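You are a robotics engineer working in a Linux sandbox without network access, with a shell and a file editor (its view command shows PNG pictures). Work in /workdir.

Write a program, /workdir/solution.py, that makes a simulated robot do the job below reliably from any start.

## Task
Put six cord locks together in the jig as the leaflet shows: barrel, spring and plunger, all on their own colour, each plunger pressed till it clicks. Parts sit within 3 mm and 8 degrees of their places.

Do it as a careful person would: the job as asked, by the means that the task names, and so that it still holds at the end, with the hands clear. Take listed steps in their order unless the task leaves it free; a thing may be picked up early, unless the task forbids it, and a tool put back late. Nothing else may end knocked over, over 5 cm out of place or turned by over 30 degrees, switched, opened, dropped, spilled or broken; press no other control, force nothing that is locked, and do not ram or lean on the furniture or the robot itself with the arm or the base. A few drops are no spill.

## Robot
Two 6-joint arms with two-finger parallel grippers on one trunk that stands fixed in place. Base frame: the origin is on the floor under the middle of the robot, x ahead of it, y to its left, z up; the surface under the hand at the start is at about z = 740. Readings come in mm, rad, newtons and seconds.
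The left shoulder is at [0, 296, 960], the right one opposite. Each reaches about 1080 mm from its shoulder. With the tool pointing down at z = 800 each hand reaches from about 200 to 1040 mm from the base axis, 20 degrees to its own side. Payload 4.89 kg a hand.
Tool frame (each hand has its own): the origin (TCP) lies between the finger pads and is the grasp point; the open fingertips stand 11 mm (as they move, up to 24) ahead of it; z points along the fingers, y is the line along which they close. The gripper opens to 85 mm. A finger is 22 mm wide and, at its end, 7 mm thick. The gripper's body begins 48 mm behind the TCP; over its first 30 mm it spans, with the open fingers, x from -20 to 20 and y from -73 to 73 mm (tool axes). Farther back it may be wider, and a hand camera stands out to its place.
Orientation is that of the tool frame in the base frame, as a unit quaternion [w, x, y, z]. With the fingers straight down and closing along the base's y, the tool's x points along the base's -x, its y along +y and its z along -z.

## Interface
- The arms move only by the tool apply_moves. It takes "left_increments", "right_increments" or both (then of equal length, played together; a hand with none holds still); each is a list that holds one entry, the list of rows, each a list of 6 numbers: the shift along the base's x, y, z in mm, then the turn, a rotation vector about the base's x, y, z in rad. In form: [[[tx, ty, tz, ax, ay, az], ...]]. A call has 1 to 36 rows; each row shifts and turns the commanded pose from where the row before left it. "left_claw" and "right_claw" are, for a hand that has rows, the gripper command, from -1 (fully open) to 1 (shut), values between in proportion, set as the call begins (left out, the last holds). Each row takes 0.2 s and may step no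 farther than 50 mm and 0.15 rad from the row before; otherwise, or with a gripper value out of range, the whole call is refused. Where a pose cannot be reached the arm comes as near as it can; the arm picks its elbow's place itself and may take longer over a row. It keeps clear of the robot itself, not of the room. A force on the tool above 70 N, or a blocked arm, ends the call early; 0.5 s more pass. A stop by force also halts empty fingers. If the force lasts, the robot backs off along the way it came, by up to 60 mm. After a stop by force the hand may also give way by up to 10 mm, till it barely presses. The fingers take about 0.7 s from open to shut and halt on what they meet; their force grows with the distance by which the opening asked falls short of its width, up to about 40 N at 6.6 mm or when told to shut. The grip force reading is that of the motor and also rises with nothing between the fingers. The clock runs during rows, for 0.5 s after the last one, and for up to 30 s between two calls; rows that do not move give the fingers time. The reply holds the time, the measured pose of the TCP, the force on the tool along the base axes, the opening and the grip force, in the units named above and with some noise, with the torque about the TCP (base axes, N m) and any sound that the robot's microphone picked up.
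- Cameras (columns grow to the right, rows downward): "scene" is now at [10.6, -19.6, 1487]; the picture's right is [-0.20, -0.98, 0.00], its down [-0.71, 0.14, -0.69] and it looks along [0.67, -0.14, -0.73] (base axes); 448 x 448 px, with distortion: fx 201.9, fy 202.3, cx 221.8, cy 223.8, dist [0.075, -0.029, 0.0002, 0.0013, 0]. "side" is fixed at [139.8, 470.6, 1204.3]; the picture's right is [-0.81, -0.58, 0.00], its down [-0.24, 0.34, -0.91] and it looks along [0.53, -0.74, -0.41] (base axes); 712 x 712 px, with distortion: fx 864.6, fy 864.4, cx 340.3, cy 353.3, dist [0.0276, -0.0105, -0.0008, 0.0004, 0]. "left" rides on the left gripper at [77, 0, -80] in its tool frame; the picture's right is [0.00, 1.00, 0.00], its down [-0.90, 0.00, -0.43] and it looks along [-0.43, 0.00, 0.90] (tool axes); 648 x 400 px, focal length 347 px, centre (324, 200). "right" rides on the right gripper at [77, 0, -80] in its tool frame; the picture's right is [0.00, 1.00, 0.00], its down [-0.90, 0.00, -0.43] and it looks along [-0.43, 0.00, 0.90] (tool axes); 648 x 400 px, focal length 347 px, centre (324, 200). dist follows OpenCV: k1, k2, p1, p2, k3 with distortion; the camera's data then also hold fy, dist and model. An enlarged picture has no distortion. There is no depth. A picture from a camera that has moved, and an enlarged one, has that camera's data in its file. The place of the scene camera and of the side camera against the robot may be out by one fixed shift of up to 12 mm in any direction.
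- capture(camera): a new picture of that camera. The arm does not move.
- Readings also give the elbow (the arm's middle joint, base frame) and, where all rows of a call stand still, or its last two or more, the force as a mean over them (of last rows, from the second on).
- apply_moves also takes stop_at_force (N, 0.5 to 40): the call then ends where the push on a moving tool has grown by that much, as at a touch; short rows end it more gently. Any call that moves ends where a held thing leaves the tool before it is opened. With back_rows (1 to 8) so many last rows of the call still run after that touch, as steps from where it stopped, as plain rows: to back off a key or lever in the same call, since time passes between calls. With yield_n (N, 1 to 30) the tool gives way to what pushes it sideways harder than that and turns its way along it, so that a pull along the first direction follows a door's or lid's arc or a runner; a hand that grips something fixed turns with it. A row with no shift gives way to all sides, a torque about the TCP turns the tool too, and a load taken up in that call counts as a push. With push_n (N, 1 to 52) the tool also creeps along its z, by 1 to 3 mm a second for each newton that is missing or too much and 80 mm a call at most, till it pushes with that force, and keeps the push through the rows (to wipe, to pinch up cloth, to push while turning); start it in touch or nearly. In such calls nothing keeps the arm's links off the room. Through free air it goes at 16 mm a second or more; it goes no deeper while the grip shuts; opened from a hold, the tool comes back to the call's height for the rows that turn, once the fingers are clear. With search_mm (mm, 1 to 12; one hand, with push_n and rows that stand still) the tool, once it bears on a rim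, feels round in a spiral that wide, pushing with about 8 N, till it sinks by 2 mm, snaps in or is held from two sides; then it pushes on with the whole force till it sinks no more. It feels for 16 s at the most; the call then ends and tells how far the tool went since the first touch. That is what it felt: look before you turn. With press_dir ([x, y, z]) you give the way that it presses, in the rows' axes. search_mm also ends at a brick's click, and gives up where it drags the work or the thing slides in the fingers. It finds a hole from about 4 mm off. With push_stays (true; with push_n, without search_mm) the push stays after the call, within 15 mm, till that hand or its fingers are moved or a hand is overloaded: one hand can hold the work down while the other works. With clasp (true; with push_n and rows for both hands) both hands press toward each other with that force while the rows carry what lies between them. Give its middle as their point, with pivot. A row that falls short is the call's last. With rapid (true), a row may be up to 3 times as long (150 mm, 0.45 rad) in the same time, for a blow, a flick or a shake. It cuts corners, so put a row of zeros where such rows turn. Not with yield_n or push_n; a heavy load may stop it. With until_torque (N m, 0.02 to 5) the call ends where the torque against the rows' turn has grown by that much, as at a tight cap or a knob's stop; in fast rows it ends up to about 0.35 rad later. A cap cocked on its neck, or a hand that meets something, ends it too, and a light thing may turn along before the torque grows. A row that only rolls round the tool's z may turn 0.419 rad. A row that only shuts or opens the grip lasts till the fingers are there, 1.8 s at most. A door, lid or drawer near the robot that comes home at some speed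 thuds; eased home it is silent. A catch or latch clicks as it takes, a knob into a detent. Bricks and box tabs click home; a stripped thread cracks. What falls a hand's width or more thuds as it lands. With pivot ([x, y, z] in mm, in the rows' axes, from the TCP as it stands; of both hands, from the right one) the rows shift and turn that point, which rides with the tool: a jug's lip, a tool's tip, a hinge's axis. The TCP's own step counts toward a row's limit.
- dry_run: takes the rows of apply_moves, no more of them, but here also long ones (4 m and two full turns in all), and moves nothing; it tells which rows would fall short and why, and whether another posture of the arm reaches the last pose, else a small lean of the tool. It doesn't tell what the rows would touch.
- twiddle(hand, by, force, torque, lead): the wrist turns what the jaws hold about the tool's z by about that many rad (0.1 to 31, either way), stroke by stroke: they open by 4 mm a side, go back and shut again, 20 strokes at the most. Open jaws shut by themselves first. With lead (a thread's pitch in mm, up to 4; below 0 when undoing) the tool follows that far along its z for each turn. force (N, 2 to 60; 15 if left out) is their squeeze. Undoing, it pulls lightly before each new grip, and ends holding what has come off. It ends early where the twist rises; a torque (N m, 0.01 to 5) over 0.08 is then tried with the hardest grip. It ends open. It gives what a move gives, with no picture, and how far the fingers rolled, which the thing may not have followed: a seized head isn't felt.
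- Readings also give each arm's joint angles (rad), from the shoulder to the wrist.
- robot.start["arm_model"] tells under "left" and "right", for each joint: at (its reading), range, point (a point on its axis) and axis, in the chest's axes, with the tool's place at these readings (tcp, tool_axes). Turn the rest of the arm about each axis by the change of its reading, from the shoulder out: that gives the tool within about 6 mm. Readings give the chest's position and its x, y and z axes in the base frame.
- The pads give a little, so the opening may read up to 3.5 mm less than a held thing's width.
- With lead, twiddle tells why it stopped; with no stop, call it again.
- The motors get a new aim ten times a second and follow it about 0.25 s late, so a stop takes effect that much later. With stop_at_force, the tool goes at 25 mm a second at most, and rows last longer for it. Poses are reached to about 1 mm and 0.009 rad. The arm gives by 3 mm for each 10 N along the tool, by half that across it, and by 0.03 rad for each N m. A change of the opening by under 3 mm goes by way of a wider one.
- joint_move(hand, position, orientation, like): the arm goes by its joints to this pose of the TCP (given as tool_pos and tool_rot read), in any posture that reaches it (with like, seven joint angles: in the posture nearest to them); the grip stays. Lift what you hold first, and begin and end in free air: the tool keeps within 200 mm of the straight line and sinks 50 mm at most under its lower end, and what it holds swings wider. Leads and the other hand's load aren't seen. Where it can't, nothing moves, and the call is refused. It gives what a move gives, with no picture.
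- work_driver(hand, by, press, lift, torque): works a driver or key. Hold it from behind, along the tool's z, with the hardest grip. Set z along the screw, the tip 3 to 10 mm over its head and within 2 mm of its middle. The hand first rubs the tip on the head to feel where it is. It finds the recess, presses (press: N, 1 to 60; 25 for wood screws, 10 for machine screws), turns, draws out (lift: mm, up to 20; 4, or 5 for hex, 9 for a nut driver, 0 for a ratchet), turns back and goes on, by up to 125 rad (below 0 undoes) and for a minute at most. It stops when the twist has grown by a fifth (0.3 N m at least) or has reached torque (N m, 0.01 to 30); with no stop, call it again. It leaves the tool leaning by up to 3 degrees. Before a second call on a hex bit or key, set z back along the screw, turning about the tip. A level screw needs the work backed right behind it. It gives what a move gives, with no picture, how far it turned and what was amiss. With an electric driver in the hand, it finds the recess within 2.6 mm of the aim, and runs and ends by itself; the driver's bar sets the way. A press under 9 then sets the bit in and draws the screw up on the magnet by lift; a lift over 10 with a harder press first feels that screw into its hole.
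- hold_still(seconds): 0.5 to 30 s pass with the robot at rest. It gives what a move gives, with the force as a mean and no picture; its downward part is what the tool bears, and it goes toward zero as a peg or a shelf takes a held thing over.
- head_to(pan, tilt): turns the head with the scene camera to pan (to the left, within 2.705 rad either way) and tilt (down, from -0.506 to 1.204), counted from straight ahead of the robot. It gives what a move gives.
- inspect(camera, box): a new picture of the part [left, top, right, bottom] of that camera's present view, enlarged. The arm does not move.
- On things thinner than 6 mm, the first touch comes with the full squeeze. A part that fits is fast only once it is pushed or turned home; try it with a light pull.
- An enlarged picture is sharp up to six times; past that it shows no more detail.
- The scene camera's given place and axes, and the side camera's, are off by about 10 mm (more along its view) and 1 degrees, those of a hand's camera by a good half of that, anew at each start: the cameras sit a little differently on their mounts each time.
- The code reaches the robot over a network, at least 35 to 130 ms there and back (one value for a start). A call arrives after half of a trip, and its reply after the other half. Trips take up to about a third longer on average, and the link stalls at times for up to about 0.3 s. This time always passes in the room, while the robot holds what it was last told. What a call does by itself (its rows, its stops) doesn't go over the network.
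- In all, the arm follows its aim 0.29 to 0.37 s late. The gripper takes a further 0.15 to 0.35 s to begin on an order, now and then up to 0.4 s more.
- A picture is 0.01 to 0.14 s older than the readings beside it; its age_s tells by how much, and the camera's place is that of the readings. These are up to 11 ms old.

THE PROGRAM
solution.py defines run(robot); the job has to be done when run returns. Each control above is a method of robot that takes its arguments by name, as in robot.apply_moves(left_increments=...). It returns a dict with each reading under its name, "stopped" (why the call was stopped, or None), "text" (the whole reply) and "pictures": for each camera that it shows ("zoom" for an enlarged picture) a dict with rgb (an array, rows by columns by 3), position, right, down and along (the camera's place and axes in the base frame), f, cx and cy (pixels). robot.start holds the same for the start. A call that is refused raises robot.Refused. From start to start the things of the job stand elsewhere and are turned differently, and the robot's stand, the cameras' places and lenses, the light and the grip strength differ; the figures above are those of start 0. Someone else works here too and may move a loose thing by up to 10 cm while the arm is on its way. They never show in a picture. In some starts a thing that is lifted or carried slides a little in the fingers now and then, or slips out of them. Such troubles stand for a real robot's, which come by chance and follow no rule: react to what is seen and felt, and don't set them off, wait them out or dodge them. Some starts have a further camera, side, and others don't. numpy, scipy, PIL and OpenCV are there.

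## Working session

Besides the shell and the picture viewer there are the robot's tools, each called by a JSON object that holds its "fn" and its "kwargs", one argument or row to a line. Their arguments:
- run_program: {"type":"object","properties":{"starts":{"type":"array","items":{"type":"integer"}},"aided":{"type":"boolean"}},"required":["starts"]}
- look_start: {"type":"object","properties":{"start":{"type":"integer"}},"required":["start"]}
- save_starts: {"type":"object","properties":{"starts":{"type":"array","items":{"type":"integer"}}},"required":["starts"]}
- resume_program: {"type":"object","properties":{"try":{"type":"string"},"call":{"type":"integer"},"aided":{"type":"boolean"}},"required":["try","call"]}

Start 0 reads:
clock: 0.0
left_tool_pos: [559.7, 30.7, 1051.9]
left_tool_rot: [0.0, 0.0, 1.0, 0.0]
left_force: [-0.5, 0.5, 0.1]
left_wrist_torque: [0.01, -0.01, -0.04]
left_width: 85.2
left_grasp_force: 0.0
left_joint angles: [0.449, 0.319, 0.0, 1.431, 1.749, 1.571, 0.449]
left_elbow: [176.5, 353.8, 1365.5]
right_tool_pos: [601.6, -448.1, 1005.6]
right_tool_rot: [0.0, 0.0, 1.0, 0.0]
right_force: [-0.5, -0.7, 0.0]
right_wrist_torque: [-0.02, -0.01, 0.02]
right_width: 85.5
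right_grasp_force: 0.0
right_joint angles: [-0.302, 0.134, 0.0, 1.784, 1.92, 1.571, -0.302]
right_elbow: [118.3, -429.3, 1381.0]
chest position: [0.1, -0.0, 960.0]
chest axes: [[1.0, 0.0, 0.0], [0.0, 1.0, 0.0], [0.0, 0.0, 1.0]]
head pan, tilt: [-0.201, 0.813]
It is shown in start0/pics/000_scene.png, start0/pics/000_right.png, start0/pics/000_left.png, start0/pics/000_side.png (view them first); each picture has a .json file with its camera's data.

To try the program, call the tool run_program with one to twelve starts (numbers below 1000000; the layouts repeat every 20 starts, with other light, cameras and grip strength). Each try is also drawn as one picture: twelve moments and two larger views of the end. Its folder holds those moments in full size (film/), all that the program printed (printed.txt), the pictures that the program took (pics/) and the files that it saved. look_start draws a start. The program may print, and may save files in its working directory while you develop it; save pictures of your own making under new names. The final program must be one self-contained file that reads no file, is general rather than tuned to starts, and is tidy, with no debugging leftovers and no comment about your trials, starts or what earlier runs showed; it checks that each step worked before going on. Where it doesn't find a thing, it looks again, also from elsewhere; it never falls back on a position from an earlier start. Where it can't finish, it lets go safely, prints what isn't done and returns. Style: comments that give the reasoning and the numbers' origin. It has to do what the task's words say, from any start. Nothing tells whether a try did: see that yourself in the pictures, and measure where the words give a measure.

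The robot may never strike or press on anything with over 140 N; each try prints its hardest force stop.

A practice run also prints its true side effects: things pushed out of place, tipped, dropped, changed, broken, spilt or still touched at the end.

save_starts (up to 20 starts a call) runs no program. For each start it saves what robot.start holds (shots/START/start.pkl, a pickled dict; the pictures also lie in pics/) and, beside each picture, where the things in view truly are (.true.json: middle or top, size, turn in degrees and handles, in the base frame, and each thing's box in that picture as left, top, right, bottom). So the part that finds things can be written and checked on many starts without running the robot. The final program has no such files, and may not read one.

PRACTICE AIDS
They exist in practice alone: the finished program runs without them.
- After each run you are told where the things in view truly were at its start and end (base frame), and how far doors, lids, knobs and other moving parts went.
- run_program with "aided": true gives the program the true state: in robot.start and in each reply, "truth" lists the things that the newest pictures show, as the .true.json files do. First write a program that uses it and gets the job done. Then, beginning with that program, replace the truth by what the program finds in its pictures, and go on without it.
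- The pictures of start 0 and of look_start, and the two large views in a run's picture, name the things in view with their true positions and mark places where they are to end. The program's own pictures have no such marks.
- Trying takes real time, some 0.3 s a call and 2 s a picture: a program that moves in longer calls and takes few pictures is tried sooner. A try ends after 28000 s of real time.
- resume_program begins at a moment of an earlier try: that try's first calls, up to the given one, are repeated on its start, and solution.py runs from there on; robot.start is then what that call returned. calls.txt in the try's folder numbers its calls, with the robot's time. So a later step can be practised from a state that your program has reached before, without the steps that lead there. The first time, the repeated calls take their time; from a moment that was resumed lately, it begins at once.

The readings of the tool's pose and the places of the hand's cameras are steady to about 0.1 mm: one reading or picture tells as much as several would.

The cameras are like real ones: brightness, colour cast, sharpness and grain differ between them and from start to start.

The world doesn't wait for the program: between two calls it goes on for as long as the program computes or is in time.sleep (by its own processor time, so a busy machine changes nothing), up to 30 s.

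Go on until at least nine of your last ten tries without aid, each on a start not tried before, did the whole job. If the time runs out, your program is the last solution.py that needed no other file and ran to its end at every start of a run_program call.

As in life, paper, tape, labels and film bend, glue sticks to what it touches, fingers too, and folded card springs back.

```bash
cd /workdir; ls -laR . | head -50; nproc; free -g; python3 -V
```

```text
.:
total 16
drwxr-xr-x  4 agent agent 4096 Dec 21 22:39 .
drwxr-xr-x 22 root  root  4096 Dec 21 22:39 ..
drwxr-xr-x  2 agent agent 4096 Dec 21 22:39 pics
drwxr-xr-x  3 agent agent 4096 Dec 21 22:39 start0

./pics:
total 8
drwxr-xr-x 2 agent agent 4096 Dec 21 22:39 .
drwxr-xr-x 4 agent agent 4096 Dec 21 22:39 ..

./start0:
total 12
drwxr-xr-x 3 agent agent 4096 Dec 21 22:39 .
drwxr-xr-x 4 agent agent 4096 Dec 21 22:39 ..
drwxr-xr-x 2 agent agent 4096 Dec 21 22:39 pics

./start0/pics:
total 1560
drwxr-xr-x 2 agent agent   4096 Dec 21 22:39 .
drwxr-xr-x 3 agent agent   4096 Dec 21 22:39 ..
-rw-r--r-- 1 agent agent    194 Jan  1  1970 000_left.json
-rw-r--r-- 1 agent agent 346007 Jan  1  1970 000_left.png
-rw-r--r-- 1 agent agent    195 Jan  1  1970 000_right.json
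-rw-r--r-- 1 agent agent 324655 Jan  1  1970 000_right.png
-rw-r--r-- 1 agent agent    270 Jan  1  1970 000_scene.json
-rw-r--r-- 1 agent agent 264656 Jan  1  1970 000_scene.png
-rw-r--r-- 1 agent agent    276 Jan  1  1970 000_side.json
-rw-r--r-- 1 agent agent 628164 Jan  1  1970 000_side.png
2
               total        used        free      shared  buff/cache   available
Mem:               3           0           3           0           0           3
Swap:              0           0           0
Python 3.13.15
```

View /workdir/start0/pics/000_scene.png

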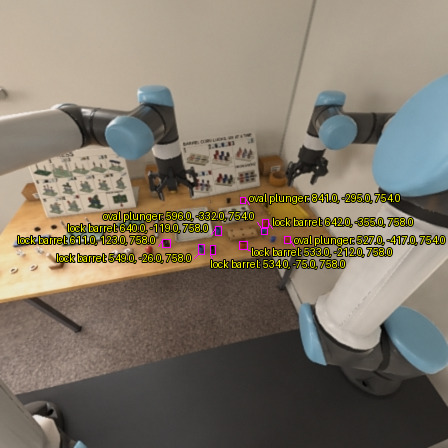

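View /workdir/start0/pics/000_right.png

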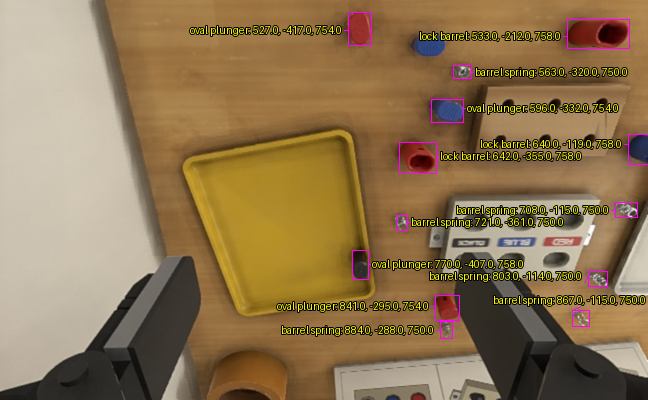

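View /workdir/start0/pics/000_left.png

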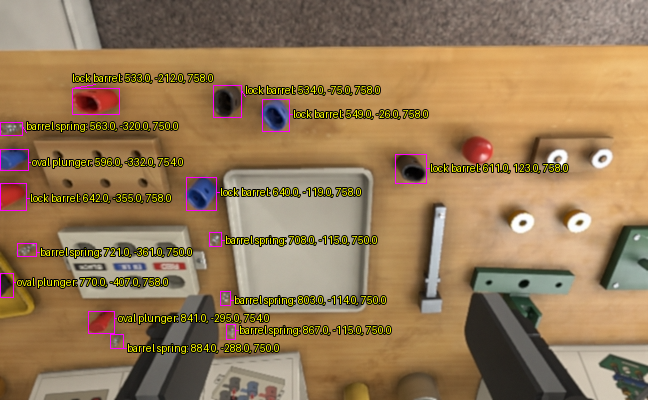

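View /workdir/start0/pics/000_side.png

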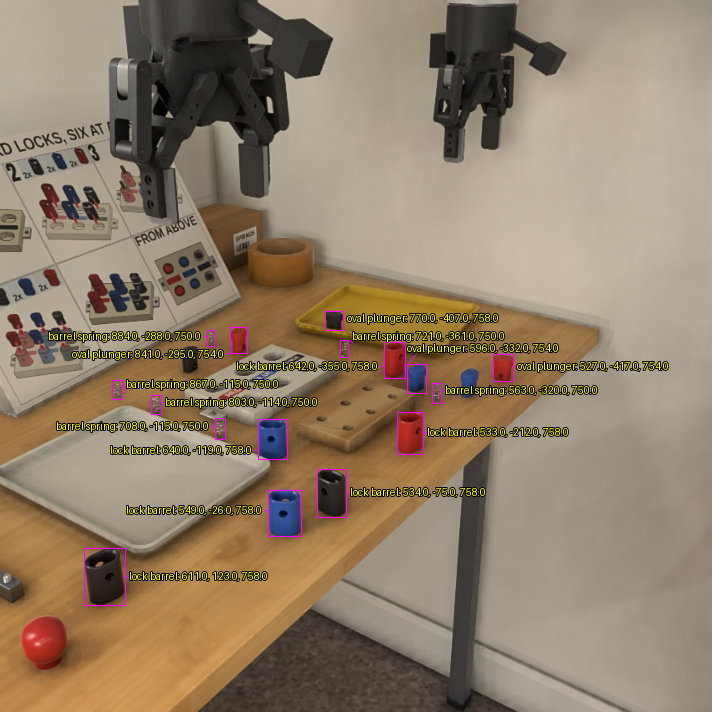

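{"fn": "save_starts", "kwargs": {
  "starts": [0,1,2,3,4,5,6,7,8,9,10,11,12,13,14,15,16,17,18,19]
}}

```text
shots/0: start.pkl, pics/000_scene.true.json, pics/000_right.true.json, pics/000_left.true.json, pics/000_side.true.json
shots/1: start.pkl, pics/000_scene.true.json, pics/000_right.true.json, pics/000_left.true.json, pics/000_side.true.json
shots/2: start.pkl, pics/000_scene.true.json, pics/000_right.true.json, pics/000_left.true.json, pics/000_side.true.json
shots/3: start.pkl, pics/000_scene.true.json, pics/000_right.true.json, pics/000_left.true.json, pics/000_side.true.json
shots/4: start.pkl, pics/000_scene.true.json, pics/000_right.true.json, pics/000_left.true.json, pics/000_side.true.json
shots/5: start.pkl, pics/000_scene.true.json, pics/000_right.true.json, pics/000_left.true.json, pics/000_side.true.json
shots/6: start.pkl, pics/000_scene.true.json, pics/000_right.true.json, pics/000_left.true.json, pics/000_side.true.json
shots/7: start.pkl, pics/000_scene.true.json, pics/000_right.true.json, pics/000_left.true.json, pics/000_side.true.json
shots/8: start.pkl, pics/000_scene.true.json, pics/000_right.true.json, pics/000_left.true.json, pics/000_side.true.json
shots/9: start.pkl, pics/000_scene.true.json, pics/000_right.true.json, pics/000_left.true.json, pics/000_side.true.json
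shots/10: start.pkl, pics/000_scene.true.json, pics/000_right.true.json, pics/000_left.true.json, pics/000_side.true.json
shots/11: start.pkl, pics/000_scene.true.json, pics/000_right.true.json, pics/000_left.true.json, pics/000_side.true.json
shots/12: start.pkl, pics/000_scene.true.json, pics/000_right.true.json, pics/000_left.true.json, pics/000_side.true.json
shots/13: start.pkl, pics/000_scene.true.json, pics/000_right.true.json, pics/000_left.true.json, pics/000_side.true.json
shots/14: start.pkl, pics/000_scene.true.json, pics/000_right.true.json, pics/000_left.true.json, pics/000_side.true.json
shots/15: start.pkl, pics/000_scene.true.json, pics/000_right.true.json, pics/000_left.true.json, pics/000_side.true.json
shots/16: start.pkl, pics/000_scene.true.json, pics/000_right.true.json, pics/000_left.true.json, pics/000_side.true.json
shots/17: start.pkl, pics/000_scene.true.json, pics/000_right.true.json, pics/000_left.true.json, pics/000_side.true.json
shots/18: start.pkl, pics/000_scene.true.json, pics/000_right.true.json, pics/000_left.true.json, pics/000_side.true.json
shots/19: start.pkl, pics/000_scene.true.json, pics/000_right.true.json, pics/000_left.true.json, pics/000_side.true.json
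```

```bash
cd /workdir; cat start0/pics/*.json; python3 -c "import cv2, scipy, numpy; print(cv2.__version__, scipy.__version__, numpy.__version__)"; pip list 2>/dev/null
```

```text
{"position": [482.9, 30.9, 1131.9], "right": [0.0011, 1.0, -0.0007], "down": [0.9025, -0.0007, 0.4307], "along": [0.4307, -0.0011, -0.9025], "f": 347.1, "cx": 324.0, "cy": 200.0, "age_s": 0.044}{"position": [525.5, -448.3, 1085.0], "right": [0.001, 1.0, -0.0006], "down": [0.9027, -0.0006, 0.4304], "along": [0.4304, -0.0011, -0.9027], "f": 347.1, "cx": 324.0, "cy": 200.0, "age_s": 0.034}{"position": [10.6, -19.6, 1487.0], "right": [-0.1988, -0.98, 0.0], "down": [-0.7126, 0.1445, -0.6866], "along": [0.6729, -0.1365, -0.7271], "f": 201.9, "cx": 221.8, "cy": 223.8, "fy": 202.3, "dist": [0.075, -0.029, 0.0002, 0.0013, 0], "model": "radial", "age_s": 0.016}{"position": [139.8, 470.6, 1204.3], "right": [-0.8126, -0.5828, 0.0], "down": [-0.2405, 0.3353, -0.9109], "along": [0.5309, -0.7402, -0.4127], "f": 864.6, "cx": 340.3, "cy": 353.3, "fy": 864.4, "dist": [0.0276, -0.0105, -0.0008, 0.0004, 0], "model": "radial", "age_s": 0.061}4.12.0 1.16.1 2.3.5
```

```bash
cd /workdir; ls shots/0 shots/0/pics; python3 -c "
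import json,pickle
for c in ['scene','right','left','side']:
    d=json.load(open(f'shots/0/pics/000_{c}.true.json'))
    print(c, type(d))
    if isinstance(d,dict):
        for k,v in d.items():
            if isinstance(v,list):
                print(k)
                for x in v: print('  ',x)
            else: print(k,v)
    else:
        for x in d: print('  ',x)
s=pickle.load(open('shots/0/start.pkl','rb'))
for k,v in s.items():
    if k=='pictures':
        for c,p in v.items(): print(c,{a:(b.shape if a=='rgb' else b) for a,b in p.items()})
    else: print(k,repr(v))
"
```

```text
shots/0:
pics
start.pkl

shots/0/pics:
000_left.json
000_left.png
000_left.true.json
000_right.json
000_right.png
000_right.true.json
000_scene.json
000_scene.png
000_scene.true.json
000_side.json
000_side.png
000_side.true.json
scene <class 'dict'>
time_s 0.0
things
   {'name': 'lock barrel', 'centre': [642.0, -355.0, 758.0], 'size': [28.0, 20.0, 36.0], 'yaw': -97.0, 'tilt': 0, 'foot_top_z': [740.0, 776.0], 'box': [262, 219, 268, 227]}
   {'name': 'barrel spring', 'centre': [563.0, -320.0, 750.0], 'size': [10.0, 9.0, 20.0], 'yaw': 96.0, 'tilt': 0, 'foot_top_z': [740.0, 760.0]}
   {'name': 'lock barrel', 'centre': [640.0, -119.0, 758.0], 'size': [28.0, 20.0, 36.0], 'yaw': 32.0, 'tilt': 0, 'foot_top_z': [740.0, 776.0], 'box': [215, 226, 221, 235]}
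   {'name': 'barrel spring', 'centre': [803.0, -114.0, 750.0], 'size': [10.0, 9.0, 20.0], 'yaw': -146.0, 'tilt': 0, 'foot_top_z': [740.0, 760.0]}
   {'name': 'lock barrel', 'centre': [611.0, 123.0, 758.0], 'size': [28.0, 20.0, 36.0], 'yaw': -105.0, 'tilt': 0, 'foot_top_z': [740.0, 776.0], 'box': [162, 239, 170, 247]}
   {'name': 'barrel spring', 'centre': [884.0, -288.0, 750.0], 'size': [10.0, 9.0, 20.0], 'yaw': 89.0, 'tilt': 0, 'foot_top_z': [740.0, 760.0]}
   {'name': 'lock barrel', 'centre': [533.0, -212.0, 758.0], 'size': [28.0, 20.0, 36.0], 'yaw': 79.0, 'tilt': 0, 'foot_top_z': [740.0, 776.0], 'box': [239, 241, 247, 249]}
   {'name': 'barrel spring', 'centre': [867.0, -115.0, 750.0], 'size': [10.0, 9.0, 20.0], 'yaw': 60.0, 'tilt': 0, 'foot_top_z': [740.0, 760.0]}
   {'name': 'lock barrel', 'centre': [549.0, -26.0, 758.0], 'size': [28.0, 20.0, 36.0], 'yaw': 32.0, 'tilt': 0, 'foot_top_z': [740.0, 776.0], 'box': [198, 244, 204, 254]}
   {'name': 'barrel spring', 'centre': [708.0, -115.0, 750.0], 'size': [10.0, 9.0, 20.0], 'yaw': 7.0, 'tilt': 0, 'foot_top_z': [740.0, 760.0]}
   {'name': 'lock barrel', 'centre': [534.0, -75.0, 758.0], 'size': [28.0, 20.0, 36.0], 'yaw': 174.0, 'tilt': 0, 'foot_top_z': [740.0, 776.0], 'box': [210, 245, 215, 254]}
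   {'name': 'barrel spring', 'centre': [721.0, -361.0, 750.0], 'size': [10.0, 9.0, 20.0], 'yaw': -30.0, 'tilt': 0, 'foot_top_z': [740.0, 760.0]}
   {'name': 'oval plunger', 'centre': [841.0, -295.0, 754.0], 'size': [25.0, 17.0, 28.0], 'yaw': 102.0, 'tilt': 0, 'foot_top_z': [740.0, 768.0], 'box': [240, 197, 245, 203]}
   {'name': 'oval plunger', 'centre': [596.0, -332.0, 754.0], 'size': [25.0, 17.0, 28.0], 'yaw': 76.0, 'tilt': 0, 'foot_top_z': [740.0, 768.0], 'box': [261, 228, 267, 234]}
   {'name': 'oval plunger', 'centre': [770.0, -407.0, 758.0], 'size': [25.0, 17.0, 28.0], 'yaw': 10.0, 'tilt': 0, 'foot_top_z': [744.0, 772.0]}
   {'name': 'oval plunger', 'centre': [527.0, -417.0, 754.0], 'size': [25.0, 17.0, 28.0], 'yaw': -166.0, 'tilt': 0, 'foot_top_z': [740.0, 768.0], 'box': [284, 236, 290, 243]}
right <class 'dict'>
time_s 0.0
things
   {'name': 'lock barrel', 'centre': [642.0, -355.0, 758.0], 'size': [28.0, 20.0, 36.0], 'yaw': -97.0, 'tilt': 0, 'foot_top_z': [740.0, 776.0], 'box': [399, 142, 436, 173]}
   {'name': 'barrel spring', 'centre': [563.0, -320.0, 750.0], 'size': [10.0, 9.0, 20.0], 'yaw': 96.0, 'tilt': 0, 'foot_top_z': [740.0, 760.0], 'box': [453, 65, 471, 78]}
   {'name': 'lock barrel', 'centre': [640.0, -119.0, 758.0], 'size': [28.0, 20.0, 36.0], 'yaw': 32.0, 'tilt': 0, 'foot_top_z': [740.0, 776.0], 'box': [628, 134, 648, 164]}
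   {'name': 'barrel spring', 'centre': [803.0, -114.0, 750.0], 'size': [10.0, 9.0, 20.0], 'yaw': -146.0, 'tilt': 0, 'foot_top_z': [740.0, 760.0], 'box': [588, 271, 607, 286]}
   {'name': 'lock barrel', 'centre': [611.0, 123.0, 758.0], 'size': [28.0, 20.0, 36.0], 'yaw': -105.0, 'tilt': 0, 'foot_top_z': [740.0, 776.0]}
   {'name': 'barrel spring', 'centre': [884.0, -288.0, 750.0], 'size': [10.0, 9.0, 20.0], 'yaw': 89.0, 'tilt': 0, 'foot_top_z': [740.0, 760.0], 'box': [440, 321, 452, 338]}
   {'name': 'lock barrel', 'centre': [533.0, -212.0, 758.0], 'size': [28.0, 20.0, 36.0], 'yaw': 79.0, 'tilt': 0, 'foot_top_z': [740.0, 776.0], 'box': [567, 19, 629, 48]}
   {'name': 'barrel spring', 'centre': [867.0, -115.0, 750.0], 'size': [10.0, 9.0, 20.0], 'yaw': 60.0, 'tilt': 0, 'foot_top_z': [740.0, 760.0], 'box': [572, 310, 589, 326]}
   {'name': 'lock barrel', 'centre': [549.0, -26.0, 758.0], 'size': [28.0, 20.0, 36.0], 'yaw': 32.0, 'tilt': 0, 'foot_top_z': [740.0, 776.0]}
   {'name': 'barrel spring', 'centre': [708.0, -115.0, 750.0], 'size': [10.0, 9.0, 20.0], 'yaw': 7.0, 'tilt': 0, 'foot_top_z': [740.0, 760.0], 'box': [615, 202, 637, 217]}
   {'name': 'lock barrel', 'centre': [534.0, -75.0, 758.0], 'size': [28.0, 20.0, 36.0], 'yaw': 174.0, 'tilt': 0, 'foot_top_z': [740.0, 776.0]}
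   {'name': 'barrel spring', 'centre': [721.0, -361.0, 750.0], 'size': [10.0, 9.0, 20.0], 'yaw': -30.0, 'tilt': 0, 'foot_top_z': [740.0, 760.0], 'box': [396, 215, 407, 230]}
   {'name': 'oval plunger', 'centre': [841.0, -295.0, 754.0], 'size': [25.0, 17.0, 28.0], 'yaw': 102.0, 'tilt': 0, 'foot_top_z': [740.0, 768.0], 'box': [435, 295, 459, 320]}
   {'name': 'oval plunger', 'centre': [596.0, -332.0, 754.0], 'size': [25.0, 17.0, 28.0], 'yaw': 76.0, 'tilt': 0, 'foot_top_z': [740.0, 768.0], 'box': [431, 99, 463, 122]}
   {'name': 'oval plunger', 'centre': [770.0, -407.0, 758.0], 'size': [25.0, 17.0, 28.0], 'yaw': 10.0, 'tilt': 0, 'foot_top_z': [744.0, 772.0], 'box': [352, 250, 368, 279]}
   {'name': 'oval plunger', 'centre': [527.0, -417.0, 754.0], 'size': [25.0, 17.0, 28.0], 'yaw': -166.0, 'tilt': 0, 'foot_top_z': [740.0, 768.0], 'box': [348, 12, 371, 45]}
left <class 'dict'>
time_s 0.0
things
   {'name': 'lock barrel', 'centre': [642.0, -355.0, 758.0], 'size': [28.0, 20.0, 36.0], 'yaw': -97.0, 'tilt': 0, 'foot_top_z': [740.0, 776.0], 'box': [0, 183, 26, 210]}
   {'name': 'barrel spring', 'centre': [563.0, -320.0, 750.0], 'size': [10.0, 9.0, 20.0], 'yaw': 96.0, 'tilt': 0, 'foot_top_z': [740.0, 760.0], 'box': [0, 122, 22, 135]}
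   {'name': 'lock barrel', 'centre': [640.0, -119.0, 758.0], 'size': [28.0, 20.0, 36.0], 'yaw': 32.0, 'tilt': 0, 'foot_top_z': [740.0, 776.0], 'box': [186, 177, 216, 210]}
   {'name': 'barrel spring', 'centre': [803.0, -114.0, 750.0], 'size': [10.0, 9.0, 20.0], 'yaw': -146.0, 'tilt': 0, 'foot_top_z': [740.0, 760.0], 'box': [220, 291, 230, 305]}
   {'name': 'lock barrel', 'centre': [611.0, 123.0, 758.0], 'size': [28.0, 20.0, 36.0], 'yaw': -105.0, 'tilt': 0, 'foot_top_z': [740.0, 776.0], 'box': [395, 154, 426, 183]}
   {'name': 'barrel spring', 'centre': [884.0, -288.0, 750.0], 'size': [10.0, 9.0, 20.0], 'yaw': 89.0, 'tilt': 0, 'foot_top_z': [740.0, 760.0], 'box': [110, 334, 123, 348]}
   {'name': 'lock barrel', 'centre': [533.0, -212.0, 758.0], 'size': [28.0, 20.0, 36.0], 'yaw': 79.0, 'tilt': 0, 'foot_top_z': [740.0, 776.0], 'box': [72, 88, 119, 114]}
   {'name': 'barrel spring', 'centre': [867.0, -115.0, 750.0], 'size': [10.0, 9.0, 20.0], 'yaw': 60.0, 'tilt': 0, 'foot_top_z': [740.0, 760.0], 'box': [226, 324, 235, 339]}
   {'name': 'lock barrel', 'centre': [549.0, -26.0, 758.0], 'size': [28.0, 20.0, 36.0], 'yaw': 32.0, 'tilt': 0, 'foot_top_z': [740.0, 776.0], 'box': [262, 99, 289, 131]}
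   {'name': 'barrel spring', 'centre': [708.0, -115.0, 750.0], 'size': [10.0, 9.0, 20.0], 'yaw': 7.0, 'tilt': 0, 'foot_top_z': [740.0, 760.0], 'box': [209, 232, 221, 246]}
   {'name': 'lock barrel', 'centre': [534.0, -75.0, 758.0], 'size': [28.0, 20.0, 36.0], 'yaw': 174.0, 'tilt': 0, 'foot_top_z': [740.0, 776.0], 'box': [213, 85, 241, 117]}
   {'name': 'barrel spring', 'centre': [721.0, -361.0, 750.0], 'size': [10.0, 9.0, 20.0], 'yaw': -30.0, 'tilt': 0, 'foot_top_z': [740.0, 760.0], 'box': [17, 243, 36, 256]}
   {'name': 'oval plunger', 'centre': [841.0, -295.0, 754.0], 'size': [25.0, 17.0, 28.0], 'yaw': 102.0, 'tilt': 0, 'foot_top_z': [740.0, 768.0], 'box': [88, 311, 114, 333]}
   {'name': 'oval plunger', 'centre': [596.0, -332.0, 754.0], 'size': [25.0, 17.0, 28.0], 'yaw': 76.0, 'tilt': 0, 'foot_top_z': [740.0, 768.0], 'box': [0, 149, 28, 170]}
   {'name': 'oval plunger', 'centre': [770.0, -407.0, 758.0], 'size': [25.0, 17.0, 28.0], 'yaw': 10.0, 'tilt': 0, 'foot_top_z': [744.0, 772.0], 'box': [0, 273, 13, 297]}
   {'name': 'oval plunger', 'centre': [527.0, -417.0, 754.0], 'size': [25.0, 17.0, 28.0], 'yaw': -166.0, 'tilt': 0, 'foot_top_z': [740.0, 768.0]}
side <class 'dict'>
time_s 0.0
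things
   {'name': 'lock barrel', 'centre': [642.0, -355.0, 758.0], 'size': [28.0, 20.0, 36.0], 'yaw': -97.0, 'tilt': 0, 'foot_top_z': [740.0, 776.0], 'box': [384, 342, 405, 378]}
   {'name': 'barrel spring', 'centre': [563.0, -320.0, 750.0], 'size': [10.0, 9.0, 20.0], 'yaw': 96.0, 'tilt': 0, 'foot_top_z': [740.0, 760.0], 'box': [432, 383, 441, 403]}
   {'name': 'lock barrel', 'centre': [640.0, -119.0, 758.0], 'size': [28.0, 20.0, 36.0], 'yaw': 32.0, 'tilt': 0, 'foot_top_z': [740.0, 776.0], 'box': [258, 419, 287, 459]}
   {'name': 'barrel spring', 'centre': [803.0, -114.0, 750.0], 'size': [10.0, 9.0, 20.0], 'yaw': -146.0, 'tilt': 0, 'foot_top_z': [740.0, 760.0], 'box': [151, 395, 161, 414]}
   {'name': 'lock barrel', 'centre': [611.0, 123.0, 758.0], 'size': [28.0, 20.0, 36.0], 'yaw': -105.0, 'tilt': 0, 'foot_top_z': [740.0, 776.0], 'box': [84, 548, 125, 605]}
   {'name': 'barrel spring', 'centre': [884.0, -288.0, 750.0], 'size': [10.0, 9.0, 20.0], 'yaw': 89.0, 'tilt': 0, 'foot_top_z': [740.0, 760.0], 'box': [207, 330, 214, 346]}
   {'name': 'lock barrel', 'centre': [533.0, -212.0, 758.0], 'size': [28.0, 20.0, 36.0], 'yaw': 79.0, 'tilt': 0, 'foot_top_z': [740.0, 776.0], 'box': [397, 412, 423, 454]}
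   {'name': 'barrel spring', 'centre': [867.0, -115.0, 750.0], 'size': [10.0, 9.0, 20.0], 'yaw': 60.0, 'tilt': 0, 'foot_top_z': [740.0, 760.0], 'box': [112, 380, 122, 399]}
   {'name': 'lock barrel', 'centre': [549.0, -26.0, 758.0], 'size': [28.0, 20.0, 36.0], 'yaw': 32.0, 'tilt': 0, 'foot_top_z': [740.0, 776.0], 'box': [268, 490, 301, 536]}
   {'name': 'barrel spring', 'centre': [708.0, -115.0, 750.0], 'size': [10.0, 9.0, 20.0], 'yaw': 7.0, 'tilt': 0, 'foot_top_z': [740.0, 760.0], 'box': [215, 418, 225, 439]}
   {'name': 'lock barrel', 'centre': [534.0, -75.0, 758.0], 'size': [28.0, 20.0, 36.0], 'yaw': 174.0, 'tilt': 0, 'foot_top_z': [740.0, 776.0], 'box': [317, 469, 346, 517]}
   {'name': 'barrel spring', 'centre': [721.0, -361.0, 750.0], 'size': [10.0, 9.0, 20.0], 'yaw': -30.0, 'tilt': 0, 'foot_top_z': [740.0, 760.0], 'box': [340, 340, 348, 357]}
   {'name': 'oval plunger', 'centre': [841.0, -295.0, 754.0], 'size': [25.0, 17.0, 28.0], 'yaw': 102.0, 'tilt': 0, 'foot_top_z': [740.0, 768.0], 'box': [230, 327, 247, 353]}
   {'name': 'oval plunger', 'centre': [596.0, -332.0, 754.0], 'size': [25.0, 17.0, 28.0], 'yaw': 76.0, 'tilt': 0, 'foot_top_z': [740.0, 768.0], 'box': [407, 364, 426, 393]}
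   {'name': 'oval plunger', 'centre': [770.0, -407.0, 758.0], 'size': [25.0, 17.0, 28.0], 'yaw': 10.0, 'tilt': 0, 'foot_top_z': [744.0, 772.0], 'box': [325, 311, 343, 330]}
   {'name': 'oval plunger', 'centre': [527.0, -417.0, 754.0], 'size': [25.0, 17.0, 28.0], 'yaw': -166.0, 'tilt': 0, 'foot_top_z': [740.0, 768.0], 'box': [493, 354, 513, 381]}
stopped None
text 'clock: 0.0\nleft_tool_pos: [559.7, 30.7, 1051.9]\nleft_tool_rot: [0.0, 0.0, 1.0, 0.0]\nleft_force: [-0.5, 0.5, 0.1]\nleft_wrist_torque: [0.01, -0.01, -0.04]\nleft_width: 85.2\nleft_grasp_force: 0.0\nleft_joint angles: [0.449, 0.319, 0.0, 1.431, 1.749, 1.571, 0.449]\nleft_elbow: [176.5, 353.8, 1365.5]\nright_tool_pos: [601.6, -448.1, 1005.6]\nright_tool_rot: [0.0, 0.0, 1.0, 0.0]\nright_force: [-0.5, -0.7, 0.0]\nright_wrist_torque: [-0.02, -0.01, 0.02]\nright_width: 85.5\nright_grasp_force: 0.0\nright_joint angles: [-0.302, 0.134, 0.0, 1.784, 1.92, 1.571, -0.302]\nright_elbow: [118.3, -429.3, 1381.0]\nchest position: [0.1, -0.0, 960.0]\nchest axes: [[1.0, 0.0, 0.0], [0.0, 1.0, 0.0], [0.0, 0.0, 1.0]]\nhead pan, tilt: [-0.201, 0.813]'
clock 0.0
left_tool_pos [559.7, 30.7, 1051.9]
left_tool_rot [0.0, 0.0, 1.0, 0.0]
left_force [-0.5, 0.5, 0.1]
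left_wrist_torque [0.01, -0.01, -0.04]
left_width 85.2
left_grasp_force 0.0
left_joint angles [0.449, 0.319, 0.0, 1.431, 1.749, 1.571, 0.449]
left_elbow [176.5, 353.8, 1365.5]
right_tool_pos [601.6, -448.1, 1005.6]
right_tool_rot [0.0, 0.0, 1.0, 0.0]
right_force [-0.5, -0.7, 0.0]
right_wrist_torque [-0.02, -0.01, 0.02]
right_width 85.5
right_grasp_force 0.0
right_joint angles [-0.302, 0.134, 0.0, 1.784, 1.92, 1.571, -0.302]
right_elbow [118.3, -429.3, 1381.0]
chest position [0.1, -0.0, 960.0]
chest axes [[1.0, 0.0, 0.0], [0.0, 1.0, 0.0], [0.0, 0.0, 1.0]]
head pan, tilt [-0.201, 0.813]
scene {'position': array([  10.6,  -19.6, 1487. ]), 'right': array([-0.1988, -0.98  ,  0.    ]), 'down': array([-0.7126,  0.1445, -0.6866]), 'along': array([ 0.6729, -0.1365, -0.7271]), 'f': 201.9, 'cx': 221.8, 'cy': 223.8, 'fy': 202.3, 'dist': array([ 0.075 , -0.029 ,  0.0002,  0.0013,  0.    ]), 'model': 'radial', 'age_s': 0.016, 'rgb': (448, 448, 3)}
right {'position': array([ 525.5, -448.3, 1085. ]), 'right': array([ 1.e-03,  1.e+00, -6.e-04]), 'down': array([ 9.027e-01, -6.000e-04,  4.304e-01]), 'along': array([ 0.4304, -0.0011, -0.9027]), 'f': 347.1, 'cx': 324.0, 'cy': 200.0, 'age_s': 0.034, 'rgb': (400, 648, 3)}
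left {'position': array([ 482.9,   30.9, 1131.9]), 'right': array([ 1.1e-03,  1.0e+00, -7.0e-04]), 'down': array([ 9.025e-01, -7.000e-04,  4.307e-01]), 'along': array([ 0.4307, -0.0011, -0.9025]), 'f': 347.1, 'cx': 324.0, 'cy': 200.0, 'age_s': 0.044, 'rgb': (400, 648, 3)}
side {'position': array([ 139.8,  470.6, 1204.3]), 'right': array([-0.8126, -0.5828,  0.    ]), 'down': array([-0.2405,  0.3353, -0.9109]), 'along': array([ 0.5309, -0.7402, -0.4127]), 'f': 864.6, 'cx': 340.3, 'cy': 353.3, 'fy': 864.4, 'dist': array([ 0.0276, -0.0105, -0.0008,  0.0004,  0.    ]), 'model': 'radial', 'age_s': 0.061, 'rgb': (712, 712, 3)}
arm_model {'left': {'at': [0.44872, 0.31905, 0.0, 1.43047, 1.74952, 1.57062, 0.44872], 'range': [[-2.96706, 2.96706], [-1.65806, 1.95477], [0.0, 0.0], [0.03491, 2.86234], [-1.15192, 4.76475], [-2.96706, 2.96706], [-3.05433, 3.05433]], 'point': [[60.0, 420.0, 0.0], [0.1, 295.7, 0.0], [0.1, 295.7, 0.0], [177.1, 355.9, 403.6], [524.6, 188.6, 333.9], [469.6, 74.1, 333.9], [559.7, 30.7, 233.9]], 'axis': [[0.0, 0.0, -1.0], [0.4338, 0.901, 0.0], [0.0, 0.0, 0.0], [0.4338, 0.901, 0.0], [-0.4338, -0.901, 0.0], [0.901, -0.4338, 0.0], [0.0, 0.0001, 1.0]], 'slides': [False, False, False, False, False, False, False], 'tcp': [559.7, 30.7, 91.8], 'tool_axes': [[-1.0, 0.0, 0.0], [0.0, 1.0, -0.0001], [0.0, -0.0001, -1.0]]}, 'right': {'at': [-0.30124, 0.13456, 0.0, 1.78442, 1.91916, 1.5708, -0.30124], 'range': [[-2.96706, 2.96706], [-1.65806, 1.95477], [0.0, 0.0], [0.03491, 2.86234], [-1.15192, 4.76475], [-2.96706, 2.96706], [-3.05433, 3.05433]], 'point': [[60.0, -420.0, 0.0], [100.9, -288.2, 0.0], [100.9, -288.2, 0.0], [116.6, -430.2, 421.2], [468.4, -539.6, 287.3], [506.1, -418.3, 287.3], [601.6, -447.9, 187.3]], 'axis': [[0.0, 0.0, 1.0], [0.2967, 0.955, 0.0], [0.0, 0.0,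 0.0], [0.2967, 0.955, 0.0], [-0.2967, -0.955, 0.0], [-0.955, 0.2967, 0.0001], [0.0, 0.0001, -1.0]], 'slides': [False, False, False, False, False, False, False], 'tcp': [601.6, -447.9, 45.3], 'tool_axes': [[-1.0, 0.0, 0.0], [0.0, 1.0, 0.0001], [0.0, 0.0001, -1.0]]}}
```

```bash
cd /workdir; mkdir -p tools tmp; cat > tools/mont.py <<'E'
import sys,cv2,numpy as np
def mont(ims,cols,out,scale=1.0,labels=None):
    ims=[cv2.resize(i,None,fx=scale,fy=scale,interpolation=cv2.INTER_CUBIC if scale>1 else cv2.INTER_AREA) if scale!=1 else i.copy() for i in ims]
    h=max(i.shape[0] for i in ims); w=max(i.shape[1] for i in ims)
    rows=(len(ims)+cols-1)//cols
    M=np.zeros((rows*h,cols*w,3),np.uint8)
    for k,i in enumerate(ims):
        if labels: cv2.putText(i,str(labels[k]),(4,16),cv2.FONT_HERSHEY_SIMPLEX,0.5,(0,255,255),1,cv2.LINE_AA)
        M[k//cols*h:k//cols*h+i.shape[0],k%cols*w:k%cols*w+i.shape[1]]=i
    cv2.imwrite(out,M)
if __name__=='__main__':
    out=sys.argv[1]; cols=int(sys.argv[2]); sc=float(sys.argv[3]); fs=sys.argv[4:]
    mont([cv2.imread(f) for f in fs],cols,out,sc,[f[-34:] for f in fs])
E
python3 - <<'E'
import json,pickle,glob
for s in range(20):
    st=pickle.load(open(f'shots/{s}/start.pkl','rb'))
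    d=json.load(open(f'shots/{s}/pics/000_scene.true.json'))
    names={}
    for t in d['things']: names.setdefault(t['name'],[]).append(t)
    print(s,list(st['pictures']),st['left_tool_pos'],st['right_tool_pos'],st['left_tool_rot'],st['right_tool_rot'],st['head pan, tilt'])
    for n,l in names.items():
        print('   ',n,len(l),l[0]['size'],[(int(t['centre'][0]),int(t['centre'][1]),int(t['foot_top_z'][0]),t['tilt']) for t in l])
E
```

```text
0 ['scene', 'right', 'left', 'side'] [559.7, 30.7, 1051.9] [601.6, -448.1, 1005.6] [0.0, 0.0, 1.0, 0.0] [0.0, 0.0, 1.0, 0.0] [-0.201, 0.813]
    lock barrel 6 [28.0, 20.0, 36.0] [(642, -355, 740, 0), (640, -119, 740, 0), (611, 123, 740, 0), (533, -212, 740, 0), (549, -26, 740, 0), (534, -75, 740, 0)]
    barrel spring 6 [10.0, 9.0, 20.0] [(563, -320, 740, 0), (803, -114, 740, 0), (884, -288, 740, 0), (867, -115, 740, 0), (708, -115, 740, 0), (721, -361, 740, 0)]
    oval plunger 4 [25.0, 17.0, 28.0] [(841, -295, 740, 0), (596, -332, 740, 0), (770, -407, 744, 0), (527, -417, 740, 0)]
1 ['scene', 'right', 'left', 'side'] [611.6, 186.0, 1021.4] [682.3, -385.6, 1080.4] [0.0, 0.0, 1.0, 0.0] [0.0, 0.0, 1.0, -0.001] [-0.208, 0.827]
    lock barrel 6 [28.0, 20.0, 36.0] [(887, 68, 740, 0), (566, -116, 740, 0), (555, -59, 740, 0), (653, -123, 740, 0), (756, -27, 744, 0), (680, -242, 740, 0)]
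    barrel spring 6 [10.0, 9.0, 20.0] [(706, -124, 740, 0), (847, -185, 740, 0), (818, -336, 740, 0), (528, -314, 740, 0), (842, 31, 740, 0), (842, -291, 740, 0)]
    oval plunger 4 [25.0, 17.0, 28.0] [(818, -230, 740, 0), (519, -395, 740, 0), (573, -333, 740, 0), (624, -328, 740, 0)]
2 ['scene', 'right', 'left', 'side'] [554.7, 79.9, 1061.1] [671.5, -449.1, 982.3] [0.0, 0.0, 1.0, 0.0] [0.0, 0.001, 1.0, 0.0] [-0.141, 0.855]
    lock barrel 6 [28.0, 20.0, 36.0] [(799, -39, 740, 0), (492, -92, 740, 0), (573, -108, 740, 0), (834, 82, 740, 0), (780, 69, 740, 0), (723, -11, 744, 0)]
    barrel spring 6 [10.0, 9.0, 20.0] [(754, -339, 740, 0), (787, -127, 740, 0), (471, -190, 740, 0), (495, -395, 740, 0), (577, -324, 740, 0), (616, -138, 740, 0)]
    oval plunger 4 [25.0, 17.0, 28.0] [(804, -223, 740, 0), (699, -340, 740, 0), (642, -334, 740, 0), (499, -334, 740, 0)]
3 ['scene', 'right', 'left', 'side'] [643.7, 63.9, 1005.4] [609.8, -422.7, 1053.1] [0.0, 0.0, 1.0, 0.0] [0.0, 0.0, 1.0, 0.0] [-0.22, 0.895]
    lock barrel 6 [28.0, 20.0, 36.0] [(667, 161, 740, 0), (464, 3, 740, 0), (445, -45, 740, 0), (599, 35, 744, 0), (766, -81, 740, 0), (423, -121, 740, 0)]
    barrel spring 6 [10.0, 9.0, 20.0] [(417, -409, 740, 0), (608, -94, 740, 0), (755, -412, 740, 0), (783, -23, 740, 0), (566, -283, 740, 0), (425, -328, 740, 0)]
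    oval plunger 4 [25.0, 17.0, 28.0] [(741, -292, 740, 0), (497, -527, 740, 0), (419, -452, 740, 0), (583, -247, 740, 0)]
4 ['scene', 'right', 'left', 'side'] [549.1, 111.4, 986.3] [610.0, -387.1, 1059.2] [0.0, 0.0, 1.0, 0.0] [0.0, 0.0, 1.0, -0.001] [-0.159, 0.909]
    lock barrel 6 [28.0, 20.0, 36.0] [(488, 163, 740, 0), (475, 16, 740, 0), (466, -61, 740, 0), (624, 163, 740, 0), (416, -88, 740, 0), (780, -217, 740, 0)]
    barrel spring 6 [10.0, 9.0, 20.0] [(757, -171, 740, 0), (673, -95, 740, 0), (770, -390, 740, 0), (545, -280, 740, 0), (687, -284, 740, 0), (464, -360, 740, 0)]
    oval plunger 4 [25.0, 17.0, 28.0] [(427, -349, 740, 0), (731, -269, 740, 0), (532, -383, 744, 0), (426, -244, 740, 0)]
5 ['scene', 'right', 'left', 'side'] [560.5, -5.4, 1016.1] [387.6, -405.1, 990.7] [0.0, 0.0, 1.0, 0.0] [0.0, 0.0, 1.0, 0.0] [-0.269, 0.925]
    lock barrel 6 [28.0, 20.0, 36.0] [(560, -285, 740, 0), (485, 30, 740, 0), (603, -11, 744, 0), (661, 156, 740, 0), (468, -48, 740, 0), (706, -87, 740, 0)]
    barrel spring 6 [10.0, 9.0, 20.0] [(540, -79, 740, 0), (485, -343, 740, 0), (729, -158, 740, 0), (751, -94, 740, 0), (562, -246, 740, 0), (468, -311, 740, 0)]
    oval plunger 4 [25.0, 17.0, 28.0] [(639, -298, 740, 0), (568, -521, 740, 0), (774, -212, 740, 0), (464, -394, 740, 0)]
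6 ['scene', 'right', 'left', 'side'] [472.7, -37.3, 997.9] [411.1, -467.0, 1053.7] [0.0, 0.0, 1.0, 0.0] [0.0, 0.0, 1.0, 0.0] [-0.216, 0.654]
    lock barrel 6 [28.0, 20.0, 36.0] [(847, 16, 740, 0), (661, -166, 740, 0), (676, -107, 744, 0), (608, 72, 740, 0), (677, -319, 740, 0), (823, 66, 740, 0)]
    barrel spring 6 [10.0, 9.0, 20.0] [(872, -290, 740, 0), (527, -231, 740, 0), (841, -192, 740, 0), (706, -384, 740, 0), (827, -360, 740, 0), (592, -411, 740, 0)]
    oval plunger 4 [25.0, 17.0, 28.0] [(802, -453, 744, 0), (576, -518, 740, 0), (727, -518, 744, 0), (865, -549, 740, 0)]
7 ['scene', 'right', 'left', 'side'] [644.5, 54.0, 986.3] [623.0, -442.5, 1001.4] [0.0, 0.0, 1.0, 0.0] [0.0, 0.0, 1.0, 0.0] [-0.291, 0.904]
    lock barrel 6 [28.0, 20.0, 36.0] [(706, -105, 740, 0), (435, -116, 740, 0), (504, -49, 744, 0), (415, 5, 740, 0), (650, 103, 740, 0), (494, 64, 744, 0)]
    barrel spring 6 [10.0, 9.0, 20.0] [(556, -314, 740, 0), (404, -165, 740, 0), (406, -51, 740, 0), (681, -146, 740, 0), (545, -129, 740, 0), (513, -129, 740, 0)]
    oval plunger 4 [25.0, 17.0, 28.0] [(699, -251, 740, 0), (704, -493, 740, 0), (419, -357, 740, 0), (665, -338, 740, 0)]
8 ['scene', 'right', 'left', 'side'] [554.1, 82.6, 1039.8] [555.3, -387.9, 1062.1] [0.0, 0.0, 1.0, 0.0] [0.0, 0.0, 1.0, -0.001] [-0.25, 0.857]
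    lock barrel 6 [28.0, 20.0, 36.0] [(577, -70, 740, 0), (494, -89, 740, 0), (457, -7, 740, 0), (422, -204, 740, 0), (647, 22, 744, 0), (647, 68, 744, 0)]
    barrel spring 6 [10.0, 9.0, 20.0] [(426, -249, 740, 0), (760, -271, 740, 0), (756, -441, 740, 0), (752, -230, 740, 0), (737, -173, 740, 0), (571, -207, 739, 90)]
    oval plunger 4 [25.0, 17.0, 28.0] [(561, -420, 744, 0), (709, -415, 744, 0), (511, -532, 740, 0), (439, -345, 740, 0)]
9 ['scene', 'right', 'left', 'side'] [555.0, 77.1, 1034.2] [590.2, -387.9, 1073.3] [0.0, 0.0, 1.0, 0.0] [0.0, 0.0, 1.0, -0.001] [-0.131, 0.958]
    lock barrel 6 [28.0, 20.0, 36.0] [(538, -236, 740, 0), (776, -56, 740, 0), (580, 0, 740, 0), (873, -209, 740, 0), (646, -73, 740, 0), (789, 161, 740, 0)]
    barrel spring 6 [10.0, 9.0, 20.0] [(869, -61, 740, 0), (719, -231, 745, 90), (547, -62, 740, 0), (549, 47, 740, 0), (672, -172, 739, 90), (773, -231, 744, 90)]
    oval plunger 4 [25.0, 17.0, 28.0] [(679, -244, 740, 0), (567, -399, 740, 0), (842, -161, 740, 0), (547, -444, 740, 0)]
10 ['scene', 'right', 'left', 'side'] [549.7, 110.0, 1020.2] [457.3, -415.1, 1081.7] [0.0, 0.0, 1.0, 0.0] [0.0, 0.0, 1.0, 0.0] [-0.274, 0.862]
    lock barrel 6 [28.0, 20.0, 36.0] [(674, -281, 740, 0), (687, 95, 740, 0), (858, 74, 740, 0), (902, 120, 740, 0), (868, -173, 740, 0), (553, -112, 740, 0)]
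    barrel spring 6 [10.0, 9.0, 20.0] [(570, -358, 740, 0), (747, -139, 744, 0), (878, -268, 740, 0), (535, -342, 740, 0), (664, -132, 740, 0), (581, -576, 740, 0)]
    oval plunger 4 [25.0, 17.0, 28.0] [(681, -223, 740, 0), (826, -318, 740, 0), (848, -387, 740, 0), (835, -272, 740, 0)]
11 ['scene', 'right', 'left', 'side'] [557.2, -58.9, 1076.1] [429.3, -476.7, 1076.3] [0.0, 0.0, 1.0, 0.0] [0.0, 0.0, 1.0, 0.0] [-0.384, 1.023]
    lock barrel 6 [28.0, 20.0, 36.0] [(225, -187, 740, 0), (226, -49, 740, 0), (458, -85, 740, 0), (579, -203, 740, 0), (569, -268, 740, 0), (366, -25, 744, 0)]
    barrel spring 6 [10.0, 9.0, 20.0] [(407, -101, 740, 0), (531, -213, 740, 0), (475, -277, 746, 0), (270, -392, 740, 0), (416, -337, 740, 0), (311, -128, 740, 0)]
    oval plunger 4 [25.0, 17.0, 28.0] [(552, -106, 740, 0), (592, -513, 740, 0), (569, -578, 740, 0), (336, -337, 740, 0)]
12 ['scene', 'right', 'left', 'side'] [550.0, 109.5, 1066.1] [525.9, -502.8, 1055.8] [0.0, 0.0, 1.0, 0.0] [0.0, 0.0, 1.0, 0.0] [-0.25, 0.836]
    lock barrel 6 [28.0, 20.0, 36.0] [(836, -186, 740, 0), (716, -76, 744, 0), (645, -87, 744, 0), (535, -126, 740, 0), (623, 81, 740, 0), (541, -354, 740, 0)]
    barrel spring 6 [10.0, 9.0, 20.0] [(664, -297, 740, 0), (583, -191, 740, 0), (663, -174, 740, 0), (574, -140, 740, 0), (623, -389, 740, 0), (518, -393, 740, 0)]
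    oval plunger 4 [25.0, 17.0, 28.0] [(588, -387, 740, 0), (524, -446, 740, 0), (528, -245, 740, 0), (541, -294, 740, 0)]
13 ['scene', 'right', 'left', 'side'] [597.4, 164.4, 981.8] [564.4, -439.8, 1047.8] [0.0, 0.0, 1.0, 0.0] [0.0, 0.0, 1.0, 0.0] [-0.115, 0.803]
    lock barrel 6 [28.0, 20.0, 36.0] [(518, 133, 740, 0), (806, -203, 740, 0), (503, 61, 740, 0), (473, 9, 740, 0), (737, -70, 740, 0), (808, -34, 740, 0)]
    barrel spring 6 [10.0, 9.0, 20.0] [(474, 118, 740, 0), (611, -71, 740, 0), (496, -228, 740, 0), (783, -157, 740, 0), (485, -207, 738, 90), (582, -259, 740, 0)]
    oval plunger 4 [25.0, 17.0, 28.0] [(546, -315, 740, 0), (698, -484, 744, 0), (753, -472, 744, 0), (774, -308, 740, 0)]
14 ['scene', 'right', 'left', 'side'] [643.9, 60.2, 981.7] [517.6, -438.5, 1039.0] [0.0, 0.0, 1.0, 0.0] [0.0, 0.0, 1.0, 0.0] [-0.478, 0.916]
    lock barrel 6 [28.0, 20.0, 36.0] [(579, -239, 740, 0), (416, -272, 740, 0), (472, 9, 740, 0), (512, -172, 740, 0), (424, -218, 740, 0), (474, -115, 740, 0)]
    barrel spring 6 [10.0, 9.0, 20.0] [(622, -234, 746, 0), (499, -386, 740, 0), (572, -642, 740, 0), (767, -360, 740, 0), (779, -158, 740, 0), (557, -168, 740, 0)]
    oval plunger 4 [25.0, 17.0, 28.0] [(750, -192, 740, 0), (532, -516, 744, 0), (465, -438, 740, 0), (723, -342, 740, 0)]
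15 ['scene', 'right', 'left', 'side'] [546.3, 125.9, 1062.7] [430.1, -359.8, 1032.9] [0.0, 0.0, 1.0, 0.0] [0.0, 0.0, 1.0, 0.0] [-0.295, 0.691]
    lock barrel 6 [28.0, 20.0, 36.0] [(676, 81, 744, 0), (558, -28, 740, 0), (857, -202, 740, 0), (541, 86, 740, 0), (860, 34, 740, 0), (635, -69, 740, 0)]
    barrel spring 6 [10.0, 9.0, 20.0] [(573, -445, 740, 0), (752, -263, 744, 0), (555, -85, 740, 0), (630, -292, 740, 0), (517, -355, 740, 0), (574, -275, 740, 0)]
    oval plunger 4 [25.0, 17.0, 28.0] [(609, -527, 740, 0), (899, -465, 740, 0), (535, -242, 740, 0), (624, -351, 744, 0)]
16 ['scene', 'right', 'left', 'side'] [642.7, 73.9, 1009.8] [666.5, -407.8, 1032.2] [0.0, 0.0, 1.0, 0.0] [0.0, 0.0, 1.0, -0.001] [-0.264, 0.908]
    lock barrel 6 [28.0, 20.0, 36.0] [(647, 56, 744, 0), (475, -18, 740, 0), (490, -184, 740, 0), (840, 86, 740, 0), (520, 145, 740, 0), (817, 40, 740, 0)]
    barrel spring 6 [10.0, 9.0, 20.0] [(787, -142, 740, 0), (797, -258, 740, 0), (481, -268, 740, 0), (477, -67, 740, 0), (564, -84, 740, 0), (493, 93, 740, 0)]
    oval plunger 4 [25.0, 17.0, 28.0] [(626, -119, 740, 0), (833, -143, 740, 0), (823, -202, 740, 0), (708, -443, 744, 0)]
17 ['scene', 'right', 'left', 'side'] [594.4, 26.0, 999.3] [567.9, -510.3, 1040.0] [0.0, 0.0, 1.0, 0.0] [0.0, 0.0, 1.0, 0.0] [-0.202, 0.681]
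    lock barrel 6 [28.0, 20.0, 36.0] [(747, -46, 744, 0), (465, -279, 740, 0), (619, -164, 740, 0), (750, 1, 744, 0), (716, 69, 740, 0), (600, -100, 744, 0)]
    barrel spring 6 [10.0, 9.0, 20.0] [(504, -440, 740, 0), (811, -311, 740, 0), (476, -341, 740, 0), (566, -383, 740, 0), (476, -221, 740, 0), (771, -295, 740, 0)]
    oval plunger 4 [25.0, 17.0, 28.0] [(518, -384, 740, 0), (673, -412, 740, 0), (787, -395, 740, 0), (660, -461, 744, 0)]
18 ['scene', 'right', 'left', 'side'] [558.2, -49.7, 1068.1] [407.5, -431.5, 1020.9] [0.0, 0.0, 1.0, 0.0] [0.0, 0.0, 1.0, 0.0] [-0.374, 0.873]
    lock barrel 6 [28.0, 20.0, 36.0] [(483, -101, 740, 0), (579, -170, 740, 0), (579, -243, 740, 0), (796, -156, 740, 0), (592, -383, 740, 0), (667, 49, 744, 0)]
    barrel spring 6 [10.0, 9.0, 20.0] [(685, -143, 740, 0), (567, -120, 740, 0), (523, -396, 740, 0), (429, -268, 740, 0), (412, -364, 740, 0), (453, -373, 740, 0)]
    oval plunger 4 [25.0, 17.0, 28.0] [(441, -425, 740, 0), (784, -448, 740, 0), (774, -216, 740, 0), (747, -374, 740, 0)]
19 ['scene', 'right', 'left', 'side'] [644.2, 59.6, 990.1] [440.5, -456.1, 1085.9] [0.0, 0.0, 1.0, 0.0] [0.0, 0.0, 1.0, 0.0] [-0.279, 0.955]
    lock barrel 6 [28.0, 20.0, 36.0] [(864, -21, 740, 0), (581, -168, 740, 0), (833, -268, 740, 0), (674, -325, 740, 0), (635, 107, 740, 0), (821, -210, 740, 0)]
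    barrel spring 6 [10.0, 9.0, 20.0] [(646, -171, 740, 0), (852, -392, 740, 0), (875, -297, 740, 0), (582, -5, 740, 0), (545, -251, 740, 0), (734, -619, 740, 0)]
    oval plunger 4 [25.0, 17.0, 28.0] [(549, -529, 740, 0), (773, -462, 744, 0), (901, -587, 740, 0), (522, -412, 740, 0)]
```

```bash
cd /workdir; python3 tools/mont.py tmp/m1.png 3 0.9 shots/{1,2,3,4,5,6}/pics/000_side.png; python3 tools/mont.py tmp/m2.png 3 1 shots/{8,9,10,11}/pics/000_{left,right}.png shots/13/pics/000_left.png
```

```text
(no output)
```

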